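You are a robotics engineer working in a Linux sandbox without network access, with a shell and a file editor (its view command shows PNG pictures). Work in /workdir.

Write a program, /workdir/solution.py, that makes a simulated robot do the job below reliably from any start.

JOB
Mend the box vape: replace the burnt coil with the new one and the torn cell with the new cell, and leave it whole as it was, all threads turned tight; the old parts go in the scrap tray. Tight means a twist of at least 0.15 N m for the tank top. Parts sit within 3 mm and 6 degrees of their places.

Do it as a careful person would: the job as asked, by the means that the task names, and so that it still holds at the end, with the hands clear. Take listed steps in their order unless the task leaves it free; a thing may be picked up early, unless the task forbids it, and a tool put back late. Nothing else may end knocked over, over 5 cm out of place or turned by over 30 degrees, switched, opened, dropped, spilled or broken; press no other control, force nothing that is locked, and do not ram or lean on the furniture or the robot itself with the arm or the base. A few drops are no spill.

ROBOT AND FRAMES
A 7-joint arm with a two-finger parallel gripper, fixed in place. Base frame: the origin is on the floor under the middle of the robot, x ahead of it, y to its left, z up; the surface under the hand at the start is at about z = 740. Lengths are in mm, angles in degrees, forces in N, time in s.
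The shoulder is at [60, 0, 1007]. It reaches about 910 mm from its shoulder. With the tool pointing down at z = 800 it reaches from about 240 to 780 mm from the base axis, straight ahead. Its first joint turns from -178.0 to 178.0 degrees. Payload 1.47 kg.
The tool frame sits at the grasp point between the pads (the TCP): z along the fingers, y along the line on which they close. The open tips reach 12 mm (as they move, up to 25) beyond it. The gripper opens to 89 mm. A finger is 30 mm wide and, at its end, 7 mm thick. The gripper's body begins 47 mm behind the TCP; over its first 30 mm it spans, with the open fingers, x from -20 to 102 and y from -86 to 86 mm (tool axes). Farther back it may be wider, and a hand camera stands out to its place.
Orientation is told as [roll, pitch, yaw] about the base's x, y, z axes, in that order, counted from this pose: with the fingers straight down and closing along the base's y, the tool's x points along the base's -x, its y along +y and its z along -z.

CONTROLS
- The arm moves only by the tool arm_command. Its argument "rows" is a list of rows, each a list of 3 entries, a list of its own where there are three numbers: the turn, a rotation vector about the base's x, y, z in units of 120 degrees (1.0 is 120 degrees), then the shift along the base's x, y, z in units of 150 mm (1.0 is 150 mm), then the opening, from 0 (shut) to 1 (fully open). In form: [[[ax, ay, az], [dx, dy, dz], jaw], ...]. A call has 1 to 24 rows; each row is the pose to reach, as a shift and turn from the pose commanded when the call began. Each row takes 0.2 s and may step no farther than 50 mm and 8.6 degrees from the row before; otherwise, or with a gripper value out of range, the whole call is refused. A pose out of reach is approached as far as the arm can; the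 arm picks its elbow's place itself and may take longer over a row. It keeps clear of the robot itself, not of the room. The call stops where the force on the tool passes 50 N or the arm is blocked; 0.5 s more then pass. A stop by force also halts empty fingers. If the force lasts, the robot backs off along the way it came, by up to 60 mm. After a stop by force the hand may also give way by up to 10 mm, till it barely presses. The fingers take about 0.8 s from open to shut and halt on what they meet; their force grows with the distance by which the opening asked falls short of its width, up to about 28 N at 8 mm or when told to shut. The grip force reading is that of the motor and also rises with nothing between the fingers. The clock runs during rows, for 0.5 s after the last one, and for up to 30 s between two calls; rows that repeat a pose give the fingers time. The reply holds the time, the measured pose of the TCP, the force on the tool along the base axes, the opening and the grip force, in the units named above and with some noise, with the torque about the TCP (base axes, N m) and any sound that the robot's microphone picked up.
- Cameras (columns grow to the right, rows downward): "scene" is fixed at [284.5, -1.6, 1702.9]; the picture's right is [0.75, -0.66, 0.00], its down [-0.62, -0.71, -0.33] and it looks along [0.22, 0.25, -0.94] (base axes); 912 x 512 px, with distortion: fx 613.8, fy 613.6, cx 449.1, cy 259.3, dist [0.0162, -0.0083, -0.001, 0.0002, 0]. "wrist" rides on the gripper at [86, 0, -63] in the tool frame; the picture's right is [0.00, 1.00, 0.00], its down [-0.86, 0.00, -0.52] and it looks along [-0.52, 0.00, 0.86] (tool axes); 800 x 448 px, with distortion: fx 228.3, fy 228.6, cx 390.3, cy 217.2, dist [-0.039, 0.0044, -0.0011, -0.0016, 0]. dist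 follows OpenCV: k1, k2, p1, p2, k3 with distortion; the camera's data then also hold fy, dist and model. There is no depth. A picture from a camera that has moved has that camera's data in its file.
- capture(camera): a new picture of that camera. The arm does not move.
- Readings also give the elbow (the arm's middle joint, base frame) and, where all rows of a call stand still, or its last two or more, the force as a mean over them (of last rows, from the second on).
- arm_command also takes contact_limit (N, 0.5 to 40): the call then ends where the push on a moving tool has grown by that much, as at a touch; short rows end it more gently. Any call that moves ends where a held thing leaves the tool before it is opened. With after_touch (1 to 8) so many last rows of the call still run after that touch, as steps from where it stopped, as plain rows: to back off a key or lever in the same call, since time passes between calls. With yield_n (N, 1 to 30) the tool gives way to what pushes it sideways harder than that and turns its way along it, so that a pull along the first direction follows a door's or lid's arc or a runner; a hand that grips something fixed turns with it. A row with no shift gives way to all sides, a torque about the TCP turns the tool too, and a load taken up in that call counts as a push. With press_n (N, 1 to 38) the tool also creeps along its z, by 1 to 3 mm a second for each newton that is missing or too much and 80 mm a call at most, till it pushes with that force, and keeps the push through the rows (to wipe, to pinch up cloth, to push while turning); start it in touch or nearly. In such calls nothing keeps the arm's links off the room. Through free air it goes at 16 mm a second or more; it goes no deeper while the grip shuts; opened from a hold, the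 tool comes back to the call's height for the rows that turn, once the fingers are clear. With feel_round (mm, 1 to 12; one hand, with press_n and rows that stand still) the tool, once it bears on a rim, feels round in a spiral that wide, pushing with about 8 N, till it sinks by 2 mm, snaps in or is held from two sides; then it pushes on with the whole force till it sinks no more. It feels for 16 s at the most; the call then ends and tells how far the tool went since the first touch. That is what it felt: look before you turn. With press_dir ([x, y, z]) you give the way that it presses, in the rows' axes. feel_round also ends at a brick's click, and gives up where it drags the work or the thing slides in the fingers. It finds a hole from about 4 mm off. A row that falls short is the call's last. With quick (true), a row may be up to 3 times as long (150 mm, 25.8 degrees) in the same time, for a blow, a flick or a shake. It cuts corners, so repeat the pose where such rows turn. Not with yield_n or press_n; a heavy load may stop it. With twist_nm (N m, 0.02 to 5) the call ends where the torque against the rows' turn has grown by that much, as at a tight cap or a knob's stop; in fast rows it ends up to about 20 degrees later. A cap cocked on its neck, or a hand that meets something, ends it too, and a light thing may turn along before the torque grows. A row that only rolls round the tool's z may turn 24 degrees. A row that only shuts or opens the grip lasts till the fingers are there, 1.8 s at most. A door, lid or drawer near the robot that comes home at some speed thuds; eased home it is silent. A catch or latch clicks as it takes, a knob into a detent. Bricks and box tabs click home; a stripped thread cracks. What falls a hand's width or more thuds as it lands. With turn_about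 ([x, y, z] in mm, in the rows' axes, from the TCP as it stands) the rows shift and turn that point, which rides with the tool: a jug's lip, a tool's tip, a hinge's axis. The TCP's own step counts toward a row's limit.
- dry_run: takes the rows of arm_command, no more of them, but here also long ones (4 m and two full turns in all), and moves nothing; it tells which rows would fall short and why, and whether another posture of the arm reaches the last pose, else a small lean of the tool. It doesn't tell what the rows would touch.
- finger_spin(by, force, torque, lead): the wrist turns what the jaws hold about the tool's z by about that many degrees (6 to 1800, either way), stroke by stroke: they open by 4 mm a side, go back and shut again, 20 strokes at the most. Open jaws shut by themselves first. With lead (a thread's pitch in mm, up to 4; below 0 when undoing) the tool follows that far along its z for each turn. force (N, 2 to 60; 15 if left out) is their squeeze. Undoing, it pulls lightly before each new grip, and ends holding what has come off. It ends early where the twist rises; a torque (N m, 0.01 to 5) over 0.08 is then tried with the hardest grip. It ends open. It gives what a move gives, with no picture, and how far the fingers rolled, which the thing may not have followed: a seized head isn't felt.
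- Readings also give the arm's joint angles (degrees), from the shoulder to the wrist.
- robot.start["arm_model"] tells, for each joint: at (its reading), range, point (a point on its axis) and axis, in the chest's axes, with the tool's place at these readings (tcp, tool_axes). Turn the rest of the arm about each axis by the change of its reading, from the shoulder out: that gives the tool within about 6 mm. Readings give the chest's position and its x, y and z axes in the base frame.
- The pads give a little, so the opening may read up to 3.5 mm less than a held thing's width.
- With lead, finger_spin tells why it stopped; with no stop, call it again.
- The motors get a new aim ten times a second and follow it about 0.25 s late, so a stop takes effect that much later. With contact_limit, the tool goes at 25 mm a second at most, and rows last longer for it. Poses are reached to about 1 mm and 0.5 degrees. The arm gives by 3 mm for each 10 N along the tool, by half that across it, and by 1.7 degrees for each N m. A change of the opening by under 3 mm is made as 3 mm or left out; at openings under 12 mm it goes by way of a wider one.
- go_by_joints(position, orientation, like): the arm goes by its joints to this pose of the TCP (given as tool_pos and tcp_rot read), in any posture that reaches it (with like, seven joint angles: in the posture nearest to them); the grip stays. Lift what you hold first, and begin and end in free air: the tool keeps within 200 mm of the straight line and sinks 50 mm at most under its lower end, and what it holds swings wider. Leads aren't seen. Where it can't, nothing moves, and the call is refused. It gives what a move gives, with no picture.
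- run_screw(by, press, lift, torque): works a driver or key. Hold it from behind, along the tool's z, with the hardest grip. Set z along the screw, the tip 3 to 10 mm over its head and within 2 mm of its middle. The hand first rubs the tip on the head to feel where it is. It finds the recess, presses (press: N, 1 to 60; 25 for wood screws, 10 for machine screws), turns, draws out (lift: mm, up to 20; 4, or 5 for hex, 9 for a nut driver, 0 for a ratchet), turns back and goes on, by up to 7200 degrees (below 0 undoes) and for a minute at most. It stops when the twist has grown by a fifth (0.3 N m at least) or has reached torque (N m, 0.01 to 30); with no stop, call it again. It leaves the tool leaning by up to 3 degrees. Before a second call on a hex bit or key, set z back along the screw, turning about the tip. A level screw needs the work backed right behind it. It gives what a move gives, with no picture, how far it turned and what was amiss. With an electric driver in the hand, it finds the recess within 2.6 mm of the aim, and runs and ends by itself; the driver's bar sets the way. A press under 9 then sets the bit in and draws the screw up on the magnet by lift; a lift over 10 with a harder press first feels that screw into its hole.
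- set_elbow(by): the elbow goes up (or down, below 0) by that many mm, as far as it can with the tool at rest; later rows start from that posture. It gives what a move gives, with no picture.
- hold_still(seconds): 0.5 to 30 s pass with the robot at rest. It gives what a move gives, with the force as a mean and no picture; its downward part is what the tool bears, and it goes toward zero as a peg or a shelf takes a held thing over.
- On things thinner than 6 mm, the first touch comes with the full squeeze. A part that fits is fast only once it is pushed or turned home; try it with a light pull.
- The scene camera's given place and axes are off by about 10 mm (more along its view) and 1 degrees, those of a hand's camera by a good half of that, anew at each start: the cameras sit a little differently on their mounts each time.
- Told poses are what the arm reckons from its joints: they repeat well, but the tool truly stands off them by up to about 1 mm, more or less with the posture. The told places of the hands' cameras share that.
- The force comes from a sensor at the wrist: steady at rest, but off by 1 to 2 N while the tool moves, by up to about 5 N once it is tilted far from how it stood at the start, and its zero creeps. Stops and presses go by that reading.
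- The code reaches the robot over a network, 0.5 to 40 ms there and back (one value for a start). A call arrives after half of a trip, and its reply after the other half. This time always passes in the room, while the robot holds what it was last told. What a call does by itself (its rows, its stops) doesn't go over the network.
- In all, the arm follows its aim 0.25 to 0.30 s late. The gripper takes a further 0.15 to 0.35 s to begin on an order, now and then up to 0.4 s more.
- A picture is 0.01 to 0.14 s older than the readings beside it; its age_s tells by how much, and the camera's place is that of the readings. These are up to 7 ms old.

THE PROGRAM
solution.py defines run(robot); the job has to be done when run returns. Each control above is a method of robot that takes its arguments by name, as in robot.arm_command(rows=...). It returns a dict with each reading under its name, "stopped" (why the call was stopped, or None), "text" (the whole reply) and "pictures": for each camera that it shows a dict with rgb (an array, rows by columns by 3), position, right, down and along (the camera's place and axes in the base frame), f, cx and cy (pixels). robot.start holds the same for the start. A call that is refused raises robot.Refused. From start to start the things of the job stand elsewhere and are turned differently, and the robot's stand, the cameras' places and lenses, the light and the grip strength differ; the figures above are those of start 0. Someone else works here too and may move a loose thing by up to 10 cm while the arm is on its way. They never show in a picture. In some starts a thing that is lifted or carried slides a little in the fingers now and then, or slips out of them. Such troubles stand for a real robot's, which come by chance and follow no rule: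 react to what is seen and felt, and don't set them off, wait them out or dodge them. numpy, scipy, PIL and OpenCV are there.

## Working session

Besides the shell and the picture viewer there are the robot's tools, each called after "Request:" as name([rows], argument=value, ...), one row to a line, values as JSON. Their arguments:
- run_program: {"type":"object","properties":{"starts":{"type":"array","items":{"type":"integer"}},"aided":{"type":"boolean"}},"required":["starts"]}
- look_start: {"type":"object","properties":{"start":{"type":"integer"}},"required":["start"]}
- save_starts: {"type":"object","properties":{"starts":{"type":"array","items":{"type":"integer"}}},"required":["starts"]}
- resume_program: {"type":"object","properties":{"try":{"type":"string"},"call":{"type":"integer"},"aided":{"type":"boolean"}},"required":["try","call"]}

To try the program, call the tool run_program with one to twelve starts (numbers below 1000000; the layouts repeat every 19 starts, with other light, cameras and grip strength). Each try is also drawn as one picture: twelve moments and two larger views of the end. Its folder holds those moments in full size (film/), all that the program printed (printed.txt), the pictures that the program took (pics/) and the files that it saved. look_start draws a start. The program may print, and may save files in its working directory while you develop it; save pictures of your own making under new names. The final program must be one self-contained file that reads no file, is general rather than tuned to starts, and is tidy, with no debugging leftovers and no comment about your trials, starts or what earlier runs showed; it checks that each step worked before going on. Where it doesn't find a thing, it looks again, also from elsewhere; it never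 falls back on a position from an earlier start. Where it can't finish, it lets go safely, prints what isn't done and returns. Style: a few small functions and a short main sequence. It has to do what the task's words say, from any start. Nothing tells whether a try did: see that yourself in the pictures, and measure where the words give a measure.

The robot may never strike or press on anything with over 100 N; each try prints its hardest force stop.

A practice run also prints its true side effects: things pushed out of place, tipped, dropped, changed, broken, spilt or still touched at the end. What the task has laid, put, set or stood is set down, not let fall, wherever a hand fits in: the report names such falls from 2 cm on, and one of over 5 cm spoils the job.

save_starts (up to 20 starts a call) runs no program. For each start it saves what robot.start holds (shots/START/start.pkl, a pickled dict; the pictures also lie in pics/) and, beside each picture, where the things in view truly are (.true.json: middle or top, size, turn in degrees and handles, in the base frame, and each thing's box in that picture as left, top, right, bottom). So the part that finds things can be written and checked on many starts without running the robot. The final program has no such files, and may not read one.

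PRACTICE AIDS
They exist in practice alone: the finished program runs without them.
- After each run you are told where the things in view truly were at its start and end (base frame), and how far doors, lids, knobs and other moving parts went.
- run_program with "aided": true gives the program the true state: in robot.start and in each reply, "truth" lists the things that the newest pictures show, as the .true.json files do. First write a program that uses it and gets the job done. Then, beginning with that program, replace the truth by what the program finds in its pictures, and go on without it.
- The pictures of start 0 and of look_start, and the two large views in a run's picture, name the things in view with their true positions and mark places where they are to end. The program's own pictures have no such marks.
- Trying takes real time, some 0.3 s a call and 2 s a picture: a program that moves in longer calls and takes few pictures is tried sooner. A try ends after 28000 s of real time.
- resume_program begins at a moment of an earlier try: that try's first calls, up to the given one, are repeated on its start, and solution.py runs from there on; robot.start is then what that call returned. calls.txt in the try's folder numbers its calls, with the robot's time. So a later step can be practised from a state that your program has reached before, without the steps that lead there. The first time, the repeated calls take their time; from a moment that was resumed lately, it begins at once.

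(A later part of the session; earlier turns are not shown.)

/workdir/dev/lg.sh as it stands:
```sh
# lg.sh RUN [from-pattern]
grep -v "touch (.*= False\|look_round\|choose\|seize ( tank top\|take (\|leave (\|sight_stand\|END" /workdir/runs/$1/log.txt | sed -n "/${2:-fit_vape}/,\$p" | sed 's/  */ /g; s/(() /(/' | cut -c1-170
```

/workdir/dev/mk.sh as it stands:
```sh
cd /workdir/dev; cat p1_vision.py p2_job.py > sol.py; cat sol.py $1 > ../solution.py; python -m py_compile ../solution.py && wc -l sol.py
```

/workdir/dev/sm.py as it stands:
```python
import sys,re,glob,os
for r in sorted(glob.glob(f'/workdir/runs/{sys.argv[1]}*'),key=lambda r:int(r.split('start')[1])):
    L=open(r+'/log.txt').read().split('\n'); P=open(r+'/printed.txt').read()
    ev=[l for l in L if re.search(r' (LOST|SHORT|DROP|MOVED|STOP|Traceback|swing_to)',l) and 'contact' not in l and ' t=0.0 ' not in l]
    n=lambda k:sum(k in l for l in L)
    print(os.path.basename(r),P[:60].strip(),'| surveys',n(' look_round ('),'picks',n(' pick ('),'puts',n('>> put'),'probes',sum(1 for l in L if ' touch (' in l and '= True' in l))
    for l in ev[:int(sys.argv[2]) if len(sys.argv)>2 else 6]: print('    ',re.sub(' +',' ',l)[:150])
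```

Request:
run_program(starts=[1,74,83,4,15,16,50,60,9,12], aided=true)

```text
start 1: the program ran to its end; ended at 2251 s after 1225 calls; force stops 0; side effects: none; picture: runs/048_start1/film.png
truly, at the start (base frame, mm): new coil middle [610.0, 147.0, 752.0], turned 69.0 degrees; tank glass middle [670.0, 93.0, 845.0], turned -90.0 degrees; new cell middle [724.0, 302.0, 772.0], turned -52.0 degrees; tank top middle [670.0, 93.0, 853.0], turned -90.0 degrees; drip tip middle [670.0, 93.0, 878.0], turned -90.0 degrees; cell cap middle [670.0, 57.0, 831.0], turned -90.0 degrees; scrap top [660.0, -115.0, 744.0], turned -90.0 degrees; thumb nut middle [590.0, -290.0, 747.0], turned -90.0 degrees; thumb nut middle [650.0, -290.0, 747.0], turned -90.0 degrees; bearing bar middle [635.0, -360.0, 747.0], turned -90.0 degrees; bearing bar middle [635.0, -415.0, 747.0], turned -90.0 degrees; side frame middle [635.0, -475.0, 775.0], turned -90.0 degrees
truly, at the end (base frame, mm): new coil middle [582.0, 86.0, 747.0], turned -167.0 degrees; tank glass middle [520.0, -24.0, 755.0], turned -93.0 degrees; new cell middle [724.0, 302.0, 772.0], turned -52.0 degrees; tank top middle [566.0, 69.0, 760.0], turned 19.0 degrees; drip tip middle [566.0, 69.0, 785.0], turned 19.0 degrees; cell cap middle [671.0, 56.0, 831.0], turned -90.0 degrees; burnt coil middle [647.0, -77.0, 756.0], turned -88.0 degrees; scrap top [660.0, -115.0, 744.0], turned -90.0 degrees; box vape middle [671.0, 74.0, 790.0], turned -90.0 degrees; spares holder middle [640.0, 245.0, 753.0], turned -90.0 degrees; scrap tray middle [660.0, -115.0, 750.0], turned -90.0 degrees; vape leaflet middle [889.0, 84.0, 873.0], turned -100.0 degrees; thumb nut middle [590.0, -290.0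, 747.0], turned -90.0 degrees
Stopped: the new coil could not be brought to its place. Not done: fit the new coil; fit the glass; fit the tank top; turn it tight; pull off the cell cap; scrap the torn cell; fit the new cell; fit the cell cap; press it home; check that the old parts are in the tray

start 74: the program ran to its end; ended at 834 s after 481 calls; force stops 0; side effects: none; picture: runs/048_start74/film.png
truly, at the start (base frame, mm): new coil middle [325.0, 446.0, 752.0], turned 32.0 degrees; tank glass middle [479.0, 469.0, 845.0], turned -45.0 degrees; new cell middle [284.0, 513.0, 772.0], turned 48.0 degrees; tank top middle [479.0, 469.0, 853.0], turned -45.0 degrees; drip tip middle [479.0, 469.0, 878.0], turned -45.0 degrees; cell cap middle [504.0, 443.0, 831.0], turned -45.0 degrees; scrap top [619.0, 315.0, 744.0], turned -45.0 degrees
truly, at the end (base frame, mm): tank glass middle [479.0, 468.0, 845.0], turned 75.0 degrees; tank top middle [479.0, 468.0, 853.0], turned 171.0 degrees; drip tip middle [479.0, 468.0, 878.0], turned 171.0 degrees; cell cap middle [454.0, 368.0, 750.0], turned -102.0 degrees; burnt coil middle [614.0, 320.0, 756.0], turned -52.0 degrees; torn cell middle [581.0, 320.0, 776.0], turned -53.0 degrees; box vape middle [491.0, 455.0, 790.0], turned -45.0 degrees; scrap tray middle [619.0, 315.0, 750.0], turned -45.0 degrees; vape leaflet middle [663.0, 627.0, 873.0], turned -65.0 degrees; thumb nut middle [735.0, 184.0, 747.0], turned -45.0 degrees; thumb nut middle [778.0, 226.0, 747.0], turned -45.0 degrees; thumb nut middle [693.0, 141.0, 747.0], turned -45.0 degrees; thumb nut middle [820.0, 269.0, 747.0], turned -45.0 degrees; spares holder middle [350.0, 555.0, 753.0], turned -45.0 degrees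; bearing bar middle [774.0, 124.0, 747.0], turned -45.0 degrees; mill hopper middle [894.0, 194.0, 761.0], turned -45.0 degrees
Stopped: the new cell was not found. Not done: fit the new cell; fit the cell cap; press it home; check that the old parts are in the tray

start 83: the program ran to its end; ended at 1077 s after 619 calls; force stops 0; side effects: none; picture: runs/048_start83/film.png
truly, at the start (base frame, mm): new coil middle [394.0, 144.0, 752.0], turned 48.0 degrees; tank glass middle [570.0, 93.0, 845.0], turned -90.0 degrees; new cell middle [507.0, -82.0, 772.0], turned -104.0 degrees; tank top middle [570.0, 93.0, 853.0], turned -90.0 degrees; drip tip middle [570.0, 93.0, 878.0], turned -90.0 degrees; cell cap middle [570.0, 57.0, 831.0], turned -90.0 degrees; scrap top [488.0, 99.0, 744.0], turned -87.0 degrees; spares holder middle [540.0, 245.0, 753.0], turned -90.0 degrees
truly, at the end (base frame, mm): tank glass middle [570.0, 92.0, 845.0], turned 89.0 degrees; tank top middle [570.0, 92.0, 853.0], turned 115.0 degrees; drip tip middle [570.0, 92.0, 878.0], turned 115.0 degrees; cell cap middle [570.0, 56.0, 831.0], turned -157.0 degrees; burnt coil middle [494.0, 103.0, 756.0], turned 152.0 degrees; torn cell middle [478.0, 72.0, 776.0], turned -132.0 degrees; scrap top [488.0, 99.0, 744.0], turned -87.0 degrees; box vape middle [570.0, 74.0, 790.0], turned -90.0 degrees; scrap tray middle [488.0, 99.0, 750.0], turned -87.0 degrees; spares holder middle [540.0, 245.0, 753.0], turned -90.0 degrees; vape leaflet middle [847.0, -42.0, 873.0], turned -83.0 degrees; thumb nut middle [490.0, -290.0, 747.0], turned -90.0 degrees; thumb nut middle [550.0, -290.0, 747.0], turned -90.0 degrees; thumb nut middle [610.0, -290.0, 747.0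], turned -90.0 degrees
The vape is mended and the old parts are in the scrap tray.

start 4: the program ran to its end; ended at 1448 s after 782 calls; force stops 0; side effects: none; picture: runs/048_start4/film.png
truly, at the start (base frame, mm): new coil middle [519.0, 346.0, 752.0], turned 59.0 degrees; tank glass middle [620.0, 143.0, 845.0], turned -90.0 degrees; new cell middle [507.0, 274.0, 772.0], turned -113.0 degrees; tank top middle [620.0, 143.0, 853.0], turned -90.0 degrees; drip tip middle [620.0, 143.0, 878.0], turned -90.0 degrees; cell cap middle [620.0, 107.0, 831.0], turned -90.0 degrees; scrap top [610.0, -65.0, 744.0], turned -90.0 degrees; box vape middle [620.0, 125.0, 790.0], turned -90.0 degrees; scrap tray middle [610.0, -65.0, 750.0], turned -90.0 degrees; thumb nut middle [540.0, -240.0, 747.0], turned -90.0 degrees
truly, at the end (base frame, mm): tank glass middle [620.0, 143.0, 845.0], turned 94.0 degrees; tank top middle [620.0, 143.0, 853.0], turned -174.0 degrees; drip tip middle [620.0, 143.0, 878.0], turned -174.0 degrees; cell cap middle [620.0, 107.0, 831.0], turned -81.0 degrees; burnt coil middle [589.0, -39.0, 756.0], turned -92.0 degrees; torn cell middle [604.0, -88.0, 776.0], turned -94.0 degrees; scrap top [611.0, -65.0, 744.0], turned -90.0 degrees; scrap tray middle [611.0, -65.0, 750.0], turned -90.0 degrees; box vape middle [620.0, 125.0, 790.0], turned -90.0 degrees; thumb nut middle [600.0, -240.0, 747.0], turned -90.0 degrees; thumb nut middle [540.0, -240.0, 747.0], turned -90.0 degrees; thumb nut middle [660.0, -240.0, 747.0], turned -90.0 degrees; thumb nut middle [720.0, -240.0, 747.0], turned -90.0 degrees; vape leaflet middle [832.0, 61.0, 873.0], turned -107.0 degrees; bearing bar middle [585.0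, -310.0, 747.0], turned -90.0 degrees; mill hopper middle [720.0, -345.0, 761.0], turned -90.0 degrees
The vape is mended and the old parts are in the scrap tray.

start 15: the program ran to its end; ended at 1162 s after 634 calls; force stops 0; side effects: none; picture: runs/048_start15/film.png
truly, at the start (base frame, mm): new coil middle [514.0, 380.0, 752.0], turned -148.0 degrees; tank glass middle [620.0, 193.0, 845.0], turned -90.0 degrees; new cell middle [597.0, 434.0, 772.0], turned -14.0 degrees; tank top middle [620.0, 193.0, 853.0], turned -90.0 degrees; drip tip middle [620.0, 193.0, 878.0], turned -90.0 degrees; cell cap middle [620.0, 157.0, 831.0], turned -90.0 degrees; scrap top [610.0, -15.0, 744.0], turned -90.0 degrees; spares holder middle [590.0, 345.0, 753.0], turned -90.0 degrees; box vape middle [620.0, 175.0, 790.0], turned -90.0 degrees
truly, at the end (base frame, mm): tank glass middle [619.0, 192.0, 845.0], turned -126.0 degrees; tank top middle [620.0, 192.0, 853.0], turned -170.0 degrees; drip tip middle [620.0, 192.0, 878.0], turned -170.0 degrees; cell cap middle [620.0, 156.0, 831.0], turned -91.0 degrees; burnt coil middle [602.0, 6.0, 756.0], turned -98.0 degrees; torn cell middle [618.0, -43.0, 776.0], turned -78.0 degrees; scrap top [610.0, -15.0, 744.0], turned -90.0 degrees; scrap tray middle [610.0, -15.0, 750.0], turned -90.0 degrees; box vape middle [620.0, 174.0, 790.0], turned -90.0 degrees; thumb nut middle [600.0, -190.0, 747.0], turned -90.0 degrees; thumb nut middle [660.0, -190.0, 747.0], turned -90.0 degrees; thumb nut middle [540.0, -190.0, 747.0], turned -90.0 degrees; thumb nut middle [720.0, -190.0, 747.0], turned -90.0 degrees; vape leaflet middle [832.0, 148.0, 873.0], turned -79.0 degrees; bearing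 bar middle [585.0, -260.0, 747.0], turned -90.0 degrees; mill hopper middle [720.0, -295.0, 761.0], turned -90.0 degrees
The vape is mended and the old parts are in the scrap tray.

start 16: the program ran to its end; ended at 1102 s after 617 calls; force stops 0; side effects: none; picture: runs/048_start16/film.png
truly, at the start (base frame, mm): new coil middle [620.0, 344.0, 752.0], turned 152.0 degrees; tank glass middle [570.0, 293.0, 845.0], turned -90.0 degrees; new cell middle [417.0, 335.0, 749.0], turned -55.0 degrees; tank top middle [570.0, 293.0, 853.0], turned -90.0 degrees; drip tip middle [570.0, 293.0, 878.0], turned -90.0 degrees; cell cap middle [570.0, 257.0, 831.0], turned -90.0 degrees; scrap top [560.0, 85.0, 744.0], turned -90.0 degrees; spares holder middle [480.0, 381.0, 753.0], turned -72.0 degrees; box vape middle [570.0, 275.0, 790.0], turned -90.0 degrees
truly, at the end (base frame, mm): tank glass middle [570.0, 293.0, 845.0], turned -86.0 degrees; tank top middle [570.0, 294.0, 853.0], turned 108.0 degrees; drip tip middle [570.0, 294.0, 878.0], turned 108.0 degrees; cell cap middle [570.0, 258.0, 831.0], turned 69.0 degrees; burnt coil middle [565.0, 103.0, 756.0], turned -29.0 degrees; torn cell middle [548.0, 56.0, 776.0], turned -69.0 degrees; scrap top [560.0, 85.0, 744.0], turned -90.0 degrees; scrap tray middle [560.0, 85.0, 750.0], turned -90.0 degrees; thumb nut middle [550.0, -90.0, 747.0], turned -90.0 degrees; thumb nut middle [490.0, -90.0, 747.0], turned -90.0 degrees; box vape middle [570.0, 276.0, 790.0], turned -90.0 degrees; thumb nut middle [610.0, -90.0, 747.0], turned -90.0 degrees; thumb nut middle [670.0, -90.0, 747.0], turned -90.0 degrees; bearing bar middle [535.0, -160.0, 747.0], turned -90.0 degrees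; vape leaflet middle [792.0, 230.0, 873.0], turned -102.0 degrees; bearing bar middle [535.0, -215.0, 747.0], turned -90.0 degrees
The vape is mended and the old parts are in the scrap tray.

start 50: the program ran to its end; ended at 1916 s after 1201 calls; force stops 0; side effects: none; picture: runs/048_start50/film.png
truly, at the start (base frame, mm): new coil middle [647.0, 353.0, 752.0], turned -109.0 degrees; tank glass middle [570.0, 93.0, 845.0], turned -90.0 degrees; new cell middle [426.0, 110.0, 772.0], turned -131.0 degrees; tank top middle [570.0, 93.0, 853.0], turned -90.0 degrees; drip tip middle [570.0, 93.0, 878.0], turned -90.0 degrees; cell cap middle [570.0, 57.0, 831.0], turned -90.0 degrees; scrap top [560.0, -115.0, 744.0], turned -90.0 degrees; thumb nut middle [490.0, -290.0, 747.0], turned -90.0 degrees; thumb nut middle [550.0, -290.0, 747.0], turned -90.0 degrees; scrap tray middle [560.0, -115.0, 750.0], turned -90.0 degrees; bearing bar middle [535.0, -360.0, 747.0], turned -90.0 degrees; thumb nut middle [610.0, -290.0, 747.0], turned -90.0 degrees; bearing bar middle [535.0, -415.0, 747.0], turned -90.0 degrees; thumb nut middle [670.0, -290.0, 747.0], turned -90.0 degrees; box vape middle [570.0, 75.0, 790.0], turned -90.0 degrees; side frame middle [535.0, -475.0, 775.0], turned -90.0 degrees
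truly, at the end (base frame, mm): tank glass middle [570.0, 93.0, 845.0], turned -110.0 degrees; tank top middle [570.0, 93.0, 853.0], turned -131.0 degrees; drip tip middle [570.0, 93.0, 878.0], turned -131.0 degrees; cell cap middle [570.0, 57.0, 831.0], turned 72.0 degrees; burnt coil middle [567.0, -97.0, 756.0], turned -70.0 degrees; torn cell middle [534.0, -82.0, 776.0], turned -88.0 degrees; scrap top [560.0, -115.0, 744.0], turned -90.0 degrees; scrap tray middle [560.0, -115.0, 750.0], turned -90.0 degrees; box vape middle [570.0, 75.0, 790.0], turned -90.0 degrees; thumb nut middle [550.0, -290.0, 747.0], turned -90.0 degrees; vape leaflet middle [793.0, 21.0, 873.0], turned -96.0 degrees; thumb nut middle [490.0, -290.0, 747.0], turned -90.0 degrees; thumb nut middle [610.0, -290.0, 747.0], turned -90.0 degrees; thumb nut middle [670.0, -290.0, 747.0], turned -90.0 degrees; bearing bar middle [535.0, -360.0, 747.0], turned -90.0 degrees; spares holder middle [540.0, 245.0, 753.0], turned -90.0 degrees
The vape is mended and the old parts are in the scrap tray.

start 60: the program ran to its end; ended at 1142 s after 627 calls; force stops 0; side effects: none; picture: runs/048_start60/film.png
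truly, at the start (base frame, mm): new coil middle [516.0, -172.0, 752.0], turned -50.0 degrees; tank glass middle [620.0, -157.0, 845.0], turned -90.0 degrees; new cell middle [701.0, 76.0, 772.0], turned 161.0 degrees; tank top middle [620.0, -157.0, 853.0], turned -90.0 degrees; drip tip middle [620.0, -157.0, 878.0], turned -90.0 degrees; cell cap middle [620.0, -193.0, 831.0], turned -90.0 degrees; scrap top [610.0, -365.0, 744.0], turned -90.0 degrees; spares holder middle [590.0, -5.0, 753.0], turned -90.0 degrees; box vape middle [620.0, -175.0, 790.0], turned -90.0 degrees
truly, at the end (base frame, mm): tank glass middle [620.0, -158.0, 845.0], turned 67.0 degrees; tank top middle [620.0, -158.0, 853.0], turned 36.0 degrees; drip tip middle [620.0, -158.0, 878.0], turned 36.0 degrees; cell cap middle [620.0, -194.0, 831.0], turned -6.0 degrees; burnt coil middle [614.0, -348.0, 756.0], turned -168.0 degrees; torn cell middle [581.0, -333.0, 776.0], turned -91.0 degrees; scrap top [610.0, -365.0, 744.0], turned -90.0 degrees; scrap tray middle [610.0, -365.0, 750.0], turned -90.0 degrees; box vape middle [620.0, -176.0, 790.0], turned -90.0 degrees; vape leaflet middle [775.0, -274.0, 873.0], turned -90.0 degrees; thumb nut middle [600.0, -540.0, 747.0], turned -90.0 degrees; thumb nut middle [540.0, -540.0, 747.0], turned -90.0 degrees; thumb nut middle [660.0, -540.0, 747.0], turned -90.0 degrees; thumb nut middle [720.0, -540.0, 747.0], turned -90.0 degrees; spares holder middle [590.0, -5.0, 753.0], turned -90.0 degrees; bearing bar middle [585.0, -610.0, 747.0], turned -90.0 degrees
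The vape is mended and the old parts are in the scrap tray.

start 9: the program ran to its end; ended at 1489 s after 813 calls; force stops 0; side effects: none; picture: runs/048_start9/film.png
truly, at the start (base frame, mm): new coil middle [433.0, 336.0, 746.0], turned -100.0 degrees; tank glass middle [620.0, 293.0, 845.0], turned -90.0 degrees; new cell middle [643.0, 353.0, 772.0], turned 132.0 degrees; tank top middle [620.0, 293.0, 853.0], turned -90.0 degrees; drip tip middle [620.0, 293.0, 878.0], turned -90.0 degrees; cell cap middle [620.0, 257.0, 831.0], turned -90.0 degrees; scrap top [610.0, 85.0, 744.0], turned -90.0 degrees; spares holder middle [471.0, 325.0, 753.0], turned -100.0 degrees; box vape middle [620.0, 275.0, 790.0], turned -90.0 degrees
truly, at the end (base frame, mm): tank glass middle [620.0, 293.0, 845.0], turned -27.0 degrees; tank top middle [620.0, 293.0, 853.0], turned 108.0 degrees; drip tip middle [620.0, 293.0, 878.0], turned 108.0 degrees; cell cap middle [620.0, 257.0, 831.0], turned -79.0 degrees; burnt coil middle [605.0, 104.0, 756.0], turned -90.0 degrees; torn cell middle [637.0, 120.0, 776.0], turned -71.0 degrees; scrap top [610.0, 85.0, 744.0], turned -90.0 degrees; scrap tray middle [610.0, 85.0, 750.0], turned -90.0 degrees; box vape middle [620.0, 275.0, 790.0], turned -90.0 degrees; vape leaflet middle [847.0, 237.0, 873.0], turned -83.0 degrees; thumb nut middle [600.0, -90.0, 747.0], turned -90.0 degrees; thumb nut middle [660.0, -90.0, 747.0], turned -90.0 degrees; spares holder middle [475.0, 330.0, 753.0], turned -101.0 degrees; thumb nut middle [540.0, -90.0, 747.0], turned -90.0 degrees; thumb nut middle [720.0, -90.0, 747.0], turned -90.0 degrees; bearing bar middle [585.0, -160.0, 747.0], turned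 -90.0 degrees
The vape is mended and the old parts are in the scrap tray.

start 12: the program ran to its end; ended at 1051 s after 572 calls; force stops 0; side effects: none; picture: runs/048_start12/film.png
truly, at the start (base frame, mm): new coil middle [647.0, 353.0, 752.0], turned -109.0 degrees; tank glass middle [570.0, 93.0, 845.0], turned -90.0 degrees; new cell middle [426.0, 110.0, 772.0], turned -131.0 degrees; tank top middle [570.0, 93.0, 853.0], turned -90.0 degrees; drip tip middle [570.0, 93.0, 878.0], turned -90.0 degrees; cell cap middle [570.0, 57.0, 831.0], turned -90.0 degrees; scrap top [560.0, -115.0, 744.0], turned -90.0 degrees; spares holder middle [540.0, 245.0, 753.0], turned -90.0 degrees; box vape middle [570.0, 75.0, 790.0], turned -90.0 degrees
truly, at the end (base frame, mm): tank glass middle [570.0, 93.0, 845.0], turned 150.0 degrees; tank top middle [570.0, 93.0, 853.0], turned 125.0 degrees; drip tip middle [570.0, 93.0, 878.0], turned 125.0 degrees; cell cap middle [570.0, 57.0, 831.0], turned -15.0 degrees; burnt coil middle [562.0, -103.0, 756.0], turned -109.0 degrees; torn cell middle [578.0, -134.0, 776.0], turned -68.0 degrees; scrap top [561.0, -115.0, 744.0], turned -90.0 degrees; scrap tray middle [561.0, -115.0, 750.0], turned -90.0 degrees; box vape middle [570.0, 75.0, 790.0], turned -90.0 degrees; thumb nut middle [550.0, -290.0, 747.0], turned -90.0 degrees; thumb nut middle [610.0, -290.0, 747.0], turned -90.0 degrees; thumb nut middle [490.0, -290.0, 747.0], turned -90.0 degrees; thumb nut middle [670.0, -290.0, 747.0], turned -90.0 degrees; vape leaflet middle [793.0, 21.0, 873.0], turned -96.0 degrees; bearing bar middle [535.0, -360.0, 747.0], turned -90.0 degrees; mill hopper middle [670.0, -395.0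, 761.0], turned -90.0 degrees
The vape is mended and the old parts are in the scrap tray.
```

```bash
cd /workdir/dev && sh mk.sh && python sm.py 048 7 | cut -c1-140
```

```text
1140 sol.py
048_start1 Stopped: the new coil could not be brought to its place. Not | surveys 100 picks 17 puts 6 probes 14
     #122 t=199.8 v37 DROP ('tank glass', 'put') [600. 22. 839. -0. 0. 96.]
     #182 t=315.6 v52 >> swing_to ( [489.6 101.3 0. ] 320.00)
     #189 t=336.1 v53 MOVED new coil [610.0, 147.0, 752.0] -> [689.0, 166.0, 747.0] tilt 90 yaw 69.0 104.0 w 27.6 tcp [610.7 145.9 798.5]
     #221 t=400.0 v65 MOVED new coil [689.0, 166.0, 747.0] -> [690.0, 166.0, 803.0] tilt 90 yaw 104.0 104.0 w 24.0 tcp [689. 171.1 826.4]
     #222 t=402.8 v65 MOVED new coil [690.0, 166.0, 803.0] -> [566.0, 164.0, 766.0] tilt 90 yaw 104.0 156.0 w 24.0 tcp [560.7 165.9 788.4]
     #223 t=405.4 v65 MOVED new coil [566.0, 164.0, 766.0] -> [566.0, 165.0, 746.0] tilt 90 yaw 156.0 156.0 w 24.0 tcp [561.3 166.3 769.3]
     #271 t=500.1 v77 STOP stopped in row 17: the held thing left the tool; the commanded pose is now the measured one [588.2, 103.0, 839.2]
048_start4 The vape is mended and the old parts are in the scrap tray. | surveys 38 picks 14 puts 11 probes 23
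     #169 t=302.4 v48 STOP stopped in row 20: the held thing left the tool; the commanded pose is now the measured one [597.2, 189.2, 870.1]
     #169 t=302.4 v48 LOST new coil [585.0, 170.0, 747.0] tilt 90 tcp [597.2 189.2 870.1]
     #299 t=549.9 v109 MOVED new coil [585.0, 170.0, 747.0] -> [584.0, 169.0, 820.0] tilt 90 yaw -11.0 -11.0 w 24.4 tcp [574.9 171.7 838.9]
     #300 t=552.9 v109 MOVED new coil [584.0, 169.0, 820.0] -> [445.0, 185.0, 765.0] tilt 90 yaw -11.0 -34.0 w 24.4 tcp [437.7 190.2 784.6]
     #301 t=555.5 v109 MOVED new coil [445.0, 185.0, 765.0] -> [445.0, 185.0, 746.0] tilt 90 yaw -34.0 -35.0 w 24.4 tcp [437.9 189.9 765.9]
     #405 t=751.2 v133 DROP ('tank top', 'seat') [575. 141. 882. 0. 0. 205.]
     #455 t=864.6 v145 >> swing_to ( [476. 153. 0.] 320.00)
048_start9 The vape is mended and the old parts are in the scrap tray. | surveys 29 picks 14 puts 12 probes 49
     #169 t=291.9 v48 STOP stopped in row 13: the held thing left the tool; the commanded pose is now the measured one [367.8, 273.6, 793.4]
     #169 t=291.9 v48 LOST new coil [371.0, 293.0, 747.0] tilt 90 tcp [367.8 273.6 793.4]
     #203 t=361.3 v57 >> swing_to ( [446.3 225.5 0. ] 107.08)
     #246 t=440.7 v66 DROP ('tank glass', 'seat') [569. 242. 856. 0. 0. 167.]
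     #248 t=443.4 v66 MOVED tank glass [528.0, 280.0, 755.0] -> [507.0, 300.0, 755.0] tilt 90 yaw -44.0 -43.0 w 0.0 tcp [550.7 217.2 870.7]
     #344 t=635.5 v93 >> swing_to ( [464.1 186.1 0. ] 320.00)
     #462 t=820.1 v100 DROP ('cell cap', 'put') [566. 234. 861. 0. 0. 74.]
048_start12 The vape is mended and the old parts are in the scrap tray. | surveys 22 picks 10 puts 8 probes 19
     #199 t=351.3 v54 DROP ('tank glass', 'seat') [473. 163. 791. -0. -0. 240.]
     #250 t=449.6 v66 >> swing_to ( [493.4 80.9 0. ] 80.68)
     #344 t=597.3 v71 MOVED tank glass [569.0, 93.0, 845.0] -> [577.0, 93.0, 846.0] tilt 4 yaw 149.0 149.0 w 27.6 tcp [576.7 56.9 849.9]
     #353 t=608.5 v71 DROP ('cell cap', 'put') [486. 44. 853. -0. 0. 135.]
     #455 t=814.4 v94 DROP ('cell cap', 'seat') [526. 33. 887. 0. 0. 174.]
     #458 t=821.5 v94 >> swing_to ( [493.6 80. 0. ] 40.00)
     #504 t=923.0 v106 >> swing_to ( [494.8 72. 0. ] 118.42)
048_start15 The vape is mended and the old parts are in the scrap tray. | surveys 25 picks 12 puts 9 probes 21
     #169 t=298.8 v48 DROP ('new coil', 'seat') [570. 280. 831. -0. -0. 215.]
     #200 t=360.4 v59 MOVED new coil [535.0, 320.0, 748.0] -> [535.0, 320.0, 763.0] tilt 90 yaw 38.0 41.0 w 25.3 tcp [521.5 314.2 785.4]
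     #201 t=364.0 v59 MOVED new coil [535.0, 320.0, 763.0] -> [492.0, 259.0, 766.0] tilt 90 yaw 41.0 143.0 w 25.3 tcp [501.3 248.3 788.5]
     #202 t=366.6 v59 MOVED new coil [492.0, 259.0, 766.0] -> [492.0, 259.0, 747.0] tilt 90 yaw 143.0 143.0 w 25.3 tcp [501.4 247.9 769.2]
     #206 t=373.0 v59 >> swing_to ( [449.9 218.1 0. ] 320.00)
     #247 t=455.6 v70 >> swing_to ( [457.6 201.4 0. ] 320.00)
     #286 t=530.8 v77 DROP ('tank glass', 'seat') [557. 133. 848. 0. -0. 208.]
048_start16 The vape is mended and the old parts are in the scrap tray. | surveys 24 picks 12 puts 10 probes 21
     #122 t=202.0 v37 DROP ('tank glass', 'put') [496. 214. 846. 0. 0. 84.]
     #206 t=351.6 v57 >> swing_to ( [474.8 156.7 0. ] 252.91)
     #220 t=380.4 v60 DROP ('tank glass', 'seat') [486. 204. 847. 0. -0. 248.]
     #317 t=567.4 v84 DROP ('tank top', 'seat') [474. 251. 809. -0. 0. 338.]
048_start50 The vape is mended and the old parts are in the scrap tray. | surveys 34 picks 18 puts 14 probes 151
     #172 t=305.1 v48 DROP ('new coil', 'seat') [596. 178. 846. -0. -0. 174.]
     #275 t=500.5 v72 DROP ('tank top', 'seat') [473. 32. 809. 0. 0. 329.]
     #480 t=848.8 v100 DROP ('cell cap', 'seat') [541. 44. 898. -0. 0. 164.]
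     #483 t=855.2 v100 >> swing_to ( [499. 32.3 0. ] 40.00)
     #661 t=1139.0 v133 >> swing_to ( [497.6 49.1 0. ] 84.41)
048_start60 The vape is mended and the old parts are in the scrap tray. | surveys 24 picks 12 puts 10 probes 21
     #171 t=307.4 v48 DROP ('new coil', 'seat') [ 533. -169. 808. -0. -0. 276.]
     #377 t=657.0 v77 DROP ('cell cap', 'put') [ 558. -189. 846. 0. 0. 39.]
     #510 t=927.5 v107 DROP ('cell cap', 'seat') [ 577. -199. 878. 0. -0. 54.]
     #531 t=970.2 v113 MOVED cell cap [517.0, -257.0, 754.0] -> [517.0, -257.0, 770.0] tilt 89 yaw -45.0 -46.0 w 20.7 tcp [ 512.6 -251.9 785
     #532 t=974.0 v113 MOVED cell cap [517.0, -257.0, 770.0] -> [518.0, -156.0, 774.0] tilt 89 yaw -46.0 42.0 w 20.7 tcp [ 513.7 -161. 789.5
     #533 t=976.6 v113 MOVED cell cap [518.0, -156.0, 774.0] -> [518.0, -157.0, 754.0] tilt 89 yaw 42.0 42.0 w 20.7 tcp [ 513.7 -161.7 769. 
048_start74 Stopped: the new cell was not found. Not done: fit the new c | surveys 22 picks 5 puts 6 probes 11
     #122 t=202.7 v37 DROP ('tank glass', 'put') [473. 393. 868. 0. 0. 110.]
     #203 t=353.4 v54 >> swing_to ( [397.1 303.8 0. ] 40.00)
     #407 t=698.6 v82 DROP ('new cell', 'seat') [446. 462. 977. 0. 0. 200.]
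     #409 t=701.3 v82 MOVED new cell [378.0, 421.0, 749.0] -> [251.0, 237.0, 749.0] tilt 90 yaw 62.0 56.0 w 0.0 tcp [472.3 449.4 992.4]
     #410 t=705.5 v82 MOVED new cell [251.0, 237.0, 749.0] -> [146.0, 71.0, 78.0] tilt 0 yaw 56.0 -38.0 w 0.0 tcp [449.7 453.1 929.7]
048_start83 The vape is mended and the old parts are in the scrap tray. | surveys 25 picks 11 puts 8 probes 20
     #41 t=68.8 v20 >> swing_to ( [494.7 72.5 0. ] 107.26)
     #169 t=303.9 v47 MOVED new coil [394.0, 144.0, 752.0] -> [347.0, 116.0, 752.0] tilt 0 yaw 48.0 56.0 w 27.6 tcp [394.2 144.8 798.7]
     #296 t=531.0 v78 DROP ('tank top', 'seat') [639. 74. 819. -0. -0. 171.]
     #421 t=723.6 v89 DROP ('cell cap', 'put') [604. 36. 877. -0. -0. 102.]
     #536 t=938.8 v117 DROP ('cell cap', 'seat') [570. 26. 886. -0. 0. 150.]
     #538 t=940.9 v117 MOVED cell cap [581.0, -118.0, 755.0] -> [584.0, -133.0, 750.0] tilt 0 yaw 137.0 140.0 w 0.0 tcp [570.5 56.7 901.6]
     #565 t=987.9 v126 >> swing_to ( [491.2 -93.5 -0. ] 40.00)
```

```bash
cd /workdir/dev && sh lg.sh 048_start1 "DROP ('new coil" | grep -v "^.*pick (" | head -60 | cut -c1-150
```

```text
(no output)
```

```bash
cd /workdir/dev && sh lg.sh 048_start1 "#25[0-9] " | grep -v "^.*pick (" | head -62 | cut -c1-140
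```

```text
(no output)
```

```bash
cd /workdir/dev && sh lg.sh 048_start1 "#271 " | grep -v " pick (" | head -56 | cut -c1-140
```

```text
#271 t=500.1 v77 STOP stopped in row 17: the held thing left the tool; the commanded pose is now the measured one [588.2, 103.0, 839.2] [-0.
#271 t=500.1 v77 LOST new coil [582.0, 86.0, 747.0] tilt 90 tcp [588.2 103. 839.2]
#278 t=513.4 v79 >> swing_to ( [492.4 86.7 0. ] 180.00)
#286 t=526.6 v82 search (new coil [88]) = ([583.8 85.2 746.5 288. 0. ] 0.31) err [ 1.8 -0.8 -0.5] tilt 90
#287 t=532.6 v82 grasp_for ( new coil [583.8 85.2 746.5 288. 0. ]) = [591.1 90.4 766.2 0. 0. 36. ] 
#291 t=540.4 v83 refine (new coil [583.8 85.2 746.5 288. 0. ]) = ([580.1 85.3 746.5 268.7 0. ] 0.00) err [-1.9 -0.7 -0.5] tilt 90
#291 t=540.4 v83 refine (new coil [583.8 85.2 746.5 468. 0. ]) = ([588.4 95.4 746.5 419.4 0. ] 0.01) err [ 6.4 9.4 -0.5] tilt 90
#303 t=557.4 v88 search (new coil [59]) = ([583. 84.9 746.5 283.1 0. ] 0.28) err [ 1. -1.1 -0.5] tilt 90
#304 t=563.1 v88 grasp_for ( new coil [583. 84.9 746.5 283.1 0. ]) = [580.5 95.8 769.2 0. -15. 283.1] 
#307 t=569.9 v88 touch ( 791.03) = True [580.7 95.9 814.4] +23.4
#319 t=587.3 v93 search (new coil [60]) = ([583. 85.2 746.5 283.7 0. ] 0.31) err [ 1. -0.8 -0.5] tilt 90
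#320 t=592.8 v93 grasp_for ( new coil [583. 85.2 746.5 283.7 0. ]) = [580.4 96.1 769.2 0. 15. 103.7] 
#323 t=599.7 v93 touch ( 791.03) = True [579.9 96. 814.3] +23.3
#335 t=617.4 v98 search (new coil [57]) = ([583.2 85. 746.5 284.2 0. ] 0.28) err [ 1.2 -1. -0.5] tilt 90
#336 t=623.0 v98 grasp_for ( new coil [583.2 85. 746.5 284.2 0. ]) = [578.6 83.9 770.4 0. 30. 194.2] 
#339 t=633.3 v98 touch ( 792.15) = True [579.2 83.6 801.4] +9.2
#351 t=653.0 v103 search (new coil [62]) = ([583.1 85.3 746.5 284.2 0. ] 0.29) err [ 1.1 -0.7 -0.5] tilt 90
#352 t=659.0 v103 grasp_for ( new coil [583.1 85.3 746.5 284.2 0. ]) = [584.2 81. 769.7 0. -19. 284.2] 
#356 t=671.1 v103 touch ( 791.52) = True [584.5 81. 819.2] +27.7
#368 t=689.0 v108 search (new coil [58]) = ([582.9 85.1 746.5 284.5 0. ] 0.29) err [ 0.9 -0.9 -0.5] tilt 90
#368 t=689.0 v108 search (new coil [2672]) = ([776.9 -31.4 746.5 89.2 0. ] 0.09) err [ 194.9 -117.4 -0.5] tilt 90
#378 t=707.2 v113 search (new coil [275]) = ([624.5 293.4 750.5 70.4 0. ] 0.04) err [ 42.5 207.4 3.5] tilt 90
#378 t=707.2 v113 search (new coil [1135]) = ([776.6 -30.7 746.5 81. 0. ] 0.14) err [ 194.6 -116.7 -0.5] tilt 90
#388 t=726.0 v118 search (new coil [109]) = ([777.2 1.9 752. 0. 90. ] 0.14) err [195.2 -84.1 5. ] tilt 90
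#388 t=726.0 v118 search (new coil [2445]) = ([787.2 56.8 752. 0. 90. ] 0.12) err [205.2 -29.2 5. ] tilt 90
#398 t=743.4 v123 search (new coil [96]) = ([786.9 29.5 746.5 80.1 0. ] 0.11) err [204.9 -56.5 -0.5] tilt 90
#398 t=743.4 v123 search (new coil [2112]) = ([769. -65.3 746.5 84.6 0. ] 0.11) err [ 187. -151.3 -0.5] tilt 90
#408 t=762.0 v128 search (new coil [51]) = ([469.2 194.9 746.5 84.1 0. ] 0.01) err [-112.8 108.9 -0.5] tilt 90
#408 t=762.0 v128 search (new coil [1904]) = ([588.3 43.4 746.5 130.5 0. ] 0.05) err [ 6.3 -42.6 -0.5] tilt 90
#418 t=780.2 v133 search (new coil [51]) = ([516.2 -22.2 746.5 175.8 0. ] 0.02) err [ -65.8 -108.2 -0.5] tilt 90
#418 t=780.2 v133 search (new coil [2694]) = ([ 770.9 -103.3 746.5 168.2 0. ] 0.12) err [ 188.9 -189.3 -0.5] tilt 90
#428 t=798.6 v138 search (new coil [110]) = ([764.4 -61.7 752. 0. 90. ] 0.13) err [ 182.4 -147.7 5. ] tilt 90
#428 t=798.6 v138 search (new coil [2187]) = ([791.2 84. 746.5 78.7 0. ] 0.09) err [209.2 -2. -0.5] tilt 90
#438 t=815.4 v143 search (new coil [239]) = ([ 654. -184.6 752. 0. 90. ] 0.03) err [ 72. -270.6 5. ] tilt 90
#438 t=815.4 v143 search (new coil [1916]) = ([793.1 88.9 746.5 71.6 0. ] 0.10) err [211.1 2.9 -0.5] tilt 90
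#448 t=833.9 v148 search (new coil [51]) = ([800.5 133.6 746.5 76.5 0. ] 0.06) err [218.5 47.6 -0.5] tilt 90
#448 t=833.9 v148 search (new coil [1636]) = ([806.2 180.6 746.5 77.6 0. ] 0.06) err [224.2 94.6 -0.5] tilt 90
#458 t=850.3 v153 search (new coil []) = ([0. 0. 0. 0. 0.] 0) err [-582. -86. -747.] tilt 90
#458 t=850.3 v153 search (new coil [1255]) = ([806.3 175.1 746.5 72.3 0. ] 0.05) err [224.3 89.1 -0.5] tilt 90
#468 t=866.8 v158 search (new coil []) = ([0. 0. 0. 0. 0.] 0) err [-582. -86. -747.] tilt 90
#468 t=866.8 v158 search (new coil [1494]) = ([805.4 157.5 746.5 79.7 0. ] 0.06) err [223.4 71.5 -0.5] tilt 90
#469 t=873.2 v158 grasp_for ( new coil [582.9 85.1 746.5 284.5 0. ]) = [582.9 85.1 766.2 0. 0. 32.5] 
#473 t=881.7 v159 refine (new coil [582.9 85.1 746.5 284.5 0. ]) = ([585.7 83.9 746.5 287. 0. ] 0.00) err [ 3.7 -2.1 -0.5] tilt 90
#473 t=881.7 v159 refine (new coil [582.9 85.1 746.5 464.5 0. ]) = ([572.2 88.4 746.5 411.5 0. ] 0.05) err [-9.8 2.4 -0.5] tilt 90
#485 t=898.7 v164 search (new coil [58]) = ([582.9 85.1 746.5 283. 0. ] 0.29) err [ 0.9 -0.9 -0.5] tilt 90
#485 t=898.7 v164 search (new coil [2601]) = ([771.3 -54.3 746.5 83.1 0. ] 0.10) err [ 189.3 -140.3 -0.5] tilt 90
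#495 t=916.8 v169 search (new coil [115]) = ([770.4 -31.7 752. 0. 90. ] 0.12) err [ 188.4 -117.7 5. ] tilt 90
#495 t=916.8 v169 search (new coil [2416]) = ([784.8 19.9 746.5 79.8 0. ] 0.12) err [202.8 -66.1 -0.5] tilt 90
#505 t=933.9 v174 search (new coil [97]) = ([787.1 55.9 752. 0. 90. ] 0.12) err [205.1 -30.1 5. ] tilt 90
#505 t=933.9 v174 search (new coil [2376]) = ([791. 78.4 752. 0. 90. ] 0.09) err [209. -7.6 5. ] tilt 90
#515 t=952.9 v179 search (new coil [273]) = ([625.3 293.5 750.5 72.1 0. ] 0.04) err [ 43.3 207.5 3.5] tilt 90
#515 t=952.9 v179 search (new coil [1041]) = ([792.2 97.9 746.5 82. 0. ] 0.07) err [210.2 11.9 -0.5] tilt 90
#525 t=970.2 v184 search (new coil [51]) = ([469.7 202.2 746.5 239.5 0. ] 0.01) err [-112.3 116.2 -0.5] tilt 90
#525 t=970.2 v184 search (new coil [1915]) = ([794.6 107.5 746.5 82.5 0. ] 0.07) err [212.6 21.5 -0.5] tilt 90
#535 t=988.5 v189 search (new coil [50]) = ([510.4 -16.5 752. 0. 90. ] 0.03) err [ -71.6 -102.5 5. ] tilt 90
#535 t=988.5 v189 search (new coil [2658]) = ([ 815.2 -113.8 746.5 168.8 0. ] 0.11) err [ 233.2 -199.8 -0.5] tilt 90
```

```bash
cd /workdir/dev && sh lg.sh 048_start50 "#480 " | grep -v " pick (\|touch (\|swing_to\|spot_for" | head -60 | cut -c1-150; echo; sh lg.sh 048_start9 "#462 " | grep -v " pick (\|touch (\|swing_to\|spot_for" | grep "cap" | head -30 | cut -c1-150
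```

```text
#480 t=848.8 v100 DROP ('cell cap', 'seat') [541. 44. 898. -0. 0. 164.]
#481 t=850.0 v100 heard: thud
#496 t=876.6 v105 search (cell cap [169]) = ([534.6 -39.5 754. 20.1 0. ] 0.08) err [246.6 -49.5 4. ] tilt 180
#496 t=876.6 v105 search (cell cap [3115]) = ([748.7 265.8 754. 204.4 0. ] 0.14) err [460.7 255.8 4. ] tilt 180
#506 t=896.8 v110 search (cell cap [276]) = ([542.7 309.2 758. 89.8 0. ] 0.05) err [254.7 299.2 8. ] tilt 180
#506 t=896.8 v110 search (cell cap [1241]) = ([741.8 251.3 754. 172.1 0. ] 0.16) err [453.8 241.3 4. ] tilt 180
#516 t=915.7 v115 search (cell cap [47]) = ([362.6 204.6 750.5 0. 90. ] 0.05) err [ 74.6 194.6 0.5] tilt 180
#516 t=915.7 v115 search (cell cap [1999]) = ([288.5 10.4 750.5 0. 90. ] 0.29) err [0.5 0.4 0.5] tilt 180
#526 t=934.1 v120 search (cell cap [96]) = ([289. 9.9 750.5 0. -90. ] 0.45) err [ 1. -0.1 0.5] tilt 180
#527 t=937.7 v120 grasp_for ( cell cap [289. 9.9 750.5 0. -90. ]) = [298.3 18.3 770.4 0. 30. 42. ] 
#530 t=945.1 v121 refine (cell cap [289. 9.9 750.5 0. -90. ]) = ([287.9 9.4 750.5 0. -90. ] 0.52) err [-0.1 -0.6 0.5] tilt 180
#530 t=945.1 v121 refine (cell cap [289. 9.9 750.5 180. 90. ]) = ([288.1 9.5 750.5 180. 90. ] 0.31) err [ 0.1 -0.5 0.5] tilt 180
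#532 t=950.0 v121 seize ( cell cap [289. 9.9 750.5 0. -90. ]) = True w 27.5 [ 0.9 -0. 23.3]
#532 t=950.0 v121 >> seat ( cell cap)
#532 t=950.0 v121 >> put ( cell cap)
#549 t=979.9 v126 search (cell cap [103]) = ([471.5 29.7 750.5 0. 90. ] 0.47) err [ 0.5 0.7 -0.5] tilt 180
#550 t=983.7 v126 grasp_for ( cell cap [471.5 29.7 750.5 0. 90. ]) = [471.5 29.7 769. 0. 0. 333.6] 
#553 t=990.2 v127 refine (cell cap [471.5 29.7 750.5 0. 90. ]) = ([472.2 29.4 750.5 0. 90. ] 0.33) err [ 1.2 0.4 -0.5] tilt 180
#553 t=990.2 v127 refine (cell cap [471.5 29.7 750.5 180. -90. ]) = ([471. 30. 750.5 180. -90. ] 0.34) err [-0. 1. -0.5] tilt 180
#555 t=995.0 v127 seize ( cell cap [471.5 29.7 750.5 0. 90. ]) = True w 27.5 [-0.3 -0. 18.7]
#555 t=995.0 v127 >> seat ( cell cap)
#635 t=1082.5 v127 >> put ( cell cap)
#652 t=1114.4 v132 search (cell cap [107]) = ([471.1 126.7 750.5 0. 90. ] 0.42) err [ 1.1 0.7 -0.5] tilt 180
#653 t=1118.2 v132 grasp_for ( cell cap [471.1 126.7 750.5 0. 90. ]) = [471.1 126.7 769. 0. 0. 335.1] 
#656 t=1124.8 v133 refine (cell cap [471.1 126.7 750.5 0. 90. ]) = ([471.4 126.2 750.5 0. 90. ] 0.39) err [ 1.4 0.2 -0.5] tilt 180
#656 t=1124.8 v133 refine (cell cap [471.1 126.7 750.5 180. -90. ]) = ([470.5 126.7 750.5 180. -90. ] 0.29) err [ 0.5 0.7 -0.5] tilt 180
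#658 t=1129.5 v133 seize ( cell cap [471.1 126.7 750.5 0. 90. ]) = True w 27.2 [-0.5 -0. 18.5]
#658 t=1129.5 v133 >> seat ( cell cap)
#741 t=1224.3 v133 >> put ( cell cap)
#758 t=1251.8 v138 search (cell cap [104]) = ([471.3 45.4 750.5 0. 90. ] 0.47) err [0.3 0.4 0.5] tilt 180
#759 t=1255.8 v138 grasp_for ( cell cap [471.3 45.4 750.5 0. 90. ]) = [471.3 45.4 769. 0. 0. 35.5] 
#763 t=1270.1 v139 refine (cell cap [471.3 45.4 750.5 0. 90. ]) = ([471.9 46.2 750.5 0. 90. ] 0.42) err [0.9 1.2 0.5] tilt 180
#763 t=1270.1 v139 refine (cell cap [471.3 45.4 750.5 180. -90. ]) = ([470.7 45.5 750.5 180. -90. ] 0.50) err [-0.3 0.5 0.5] tilt 180
#765 t=1274.7 v139 seize ( cell cap [471.3 45.4 750.5 0. 90. ]) = True w 27.2 [ 0. 0. 18.7]
#765 t=1274.7 v139 >> seat ( cell cap)
#844 t=1356.3 v139 >> put ( cell cap)
#861 t=1385.3 v144 search (cell cap [103]) = ([471. 142.5 750.5 0. 90. ] 0.41) err [-0. 0.5 0.5] tilt 180
#862 t=1389.0 v144 grasp_for ( cell cap [471. 142.5 750.5 0. 90. ]) = [471. 142.5 769. 0. 0. 216.8] 
#865 t=1398.0 v145 refine (cell cap [471. 142.5 750.5 0. 90. ]) = ([476.4 140. 750.5 0. 90. ] 0.02) err [ 5.4 -2. 0.5] tilt 180
#865 t=1398.0 v145 refine (cell cap [471. 142.5 750.5 180. -90. ]) = ([473.4 139. 750.5 180. -90. ] 0.01) err [ 2.4 -3. 0.5] tilt 180
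#877 t=1417.6 v150 search (cell cap [47]) = ([473.2 138.6 750.5 0. 90. ] 0.03) err [ 2.2 -3.4 0.5] tilt 180
#877 t=1417.6 v150 search (cell cap [2987]) = ([469.7 55.4 750.5 0. 90. ] 0.41) err [ -1.3 -86.6 0.5] tilt 180
#887 t=1435.6 v155 search (cell cap [106]) = ([469.3 55.1 750.5 0. 90. ] 0.48) err [ -1.7 -86.9 0.5] tilt 180
#888 t=1439.3 v155 grasp_for ( cell cap [469.3 55.1 750.5 0. 90. ]) = [469.3 55.1 769. 0. 0. 36.7] 
#892 t=1453.6 v156 refine (cell cap [469.3 55.1 750.5 0. 90. ]) = ([470.9 56. 750.5 0. 90. ] 0.41) err [ -0.1 -86. 0.5] tilt 180
#892 t=1453.6 v156 refine (cell cap [469.3 55.1 750.5 180. -90. ]) = ([469.2 55.3 750.5 180. -90. ] 0.52) err [ -1.8 -86.7 0.5] tilt 180
#894 t=1458.5 v156 seize ( cell cap [469.3 55.1 750.5 0. 90. ]) = True w 27.2 [ 0.2 0. 18.9]
#894 t=1458.5 v156 >> seat ( cell cap)
#974 t=1542.3 v156 >> put ( cell cap)
#991 t=1571.1 v161 search (cell cap [108]) = ([471.5 142.2 750.5 0. 90. ] 0.42) err [0.5 0.2 0.5] tilt 180
#992 t=1575.0 v161 grasp_for ( cell cap [471.5 142.2 750.5 0. 90. ]) = [471.5 142.2 769. 0. 0. 336.8] 
#995 t=1581.5 v162 refine (cell cap [471.5 142.2 750.5 0. 90. ]) = ([471.9 142.1 750.5 0. 90. ] 0.38) err [0.9 0.1 0.5] tilt 180
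#995 t=1581.5 v162 refine (cell cap [471.5 142.2 750.5 180. -90. ]) = ([470.6 142.9 750.5 180. -90. ] 0.31) err [-0.4 0.9 0.5] tilt 180
#997 t=1585.9 v162 seize ( cell cap [471.5 142.2 750.5 0. 90. ]) = True w 27.5 [ 0.6 0. 18.5]
#997 t=1585.9 v162 >> seat ( cell cap)
#1078 t=1675.1 v162 >> put ( cell cap)
#1095 t=1702.6 v167 search (cell cap [111]) = ([470.6 45.4 750.5 0. 90. ] 0.42) err [0.6 0.4 0.5] tilt 180
#1096 t=1706.4 v167 grasp_for ( cell cap [470.6 45.4 750.5 0. 90. ]) = [470.6 45.4 769. 0. 0. 35.5] 
#1100 t=1720.7 v168 refine (cell cap [470.6 45.4 750.5 0. 90. ]) = ([471.6 46.5 750.5 0. 90. ] 0.36) err [1.6 1.5 0.5] tilt 180
#1100 t=1720.7 v168 refine (cell cap [470.6 45.4 750.5 180. -90. ]) = ([470.8 45.8 750.5 180. -90. ] 0.52) err [0.8 0.8 0.5] tilt 180

#462 t=820.1 v100 DROP ('cell cap', 'put') [566. 234. 861. 0. 0. 74.]
#475 t=838.2 v105 search (cell cap [98]) = ([524.5 227.5 754. 232.9 0. ] 0.60) err [ 0.5 -0.5 0. ] tilt 90
#476 t=844.1 v105 grasp_for ( cell cap [524.5 227.5 754. 232.9 0. ]) = [516.3 216.6 769.7 0. -19. 52.9] 
#480 t=857.8 v106 refine (cell cap [524.5 227.5 754. 232.9 0. ]) = ([524.2 227.1 754. 232.8 0. ] 0.48) err [ 0.2 -0.9 0. ] tilt 90
#480 t=857.8 v106 refine (cell cap [524.5 227.5 754. 412.9 0. ]) = ([520.8 222.3 754. 409.7 0. ] 0.26) err [-3.2 -5.7 0. ] tilt 90
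#482 t=862.9 v106 held off cell cap [-8.1 0.3 19. ]
#482 t=862.9 v106 seize ( cell cap [524.5 227.5 754. 232.9 0. ]) = True w 27.6 [-7.4 0. 18.8]
#482 t=862.9 v106 >> put ( cell cap)
#748 t=1380.7 v145 >> bring ( cell cap seat)
#760 t=1398.8 v150 search (cell cap [104]) = ([477.4 169.2 750.5 0. 90. ] 0.69) err [0.4 0.2 0.5] tilt 0
#761 t=1402.7 v150 grasp_for ( cell cap [477.4 169.2 750.5 0. 90. ]) = [477.4 169.2 769. 0. 0. 339.5] 
#764 t=1409.3 v151 refine (cell cap [477.4 169.2 750.5 0. 90. ]) = ([476.9 169.7 750.5 0. 90. ] 0.65) err [-0.1 0.7 0.5] tilt 0
#764 t=1409.3 v151 refine (cell cap [477.4 169.2 750.5 180. -90. ]) = ([475.6 170.1 750.5 180. -90. ] 0.07) err [-1.4 1.1 0.5] tilt 0
#766 t=1413.7 v151 seize ( cell cap [477.4 169.2 750.5 0. 90. ]) = True w 27.2 [-0.6 0. 18.4]
#766 t=1413.7 v151 >> seat ( cell cap)
#780 t=1445.2 v151 feel ( cell cap) = -0.20 
```

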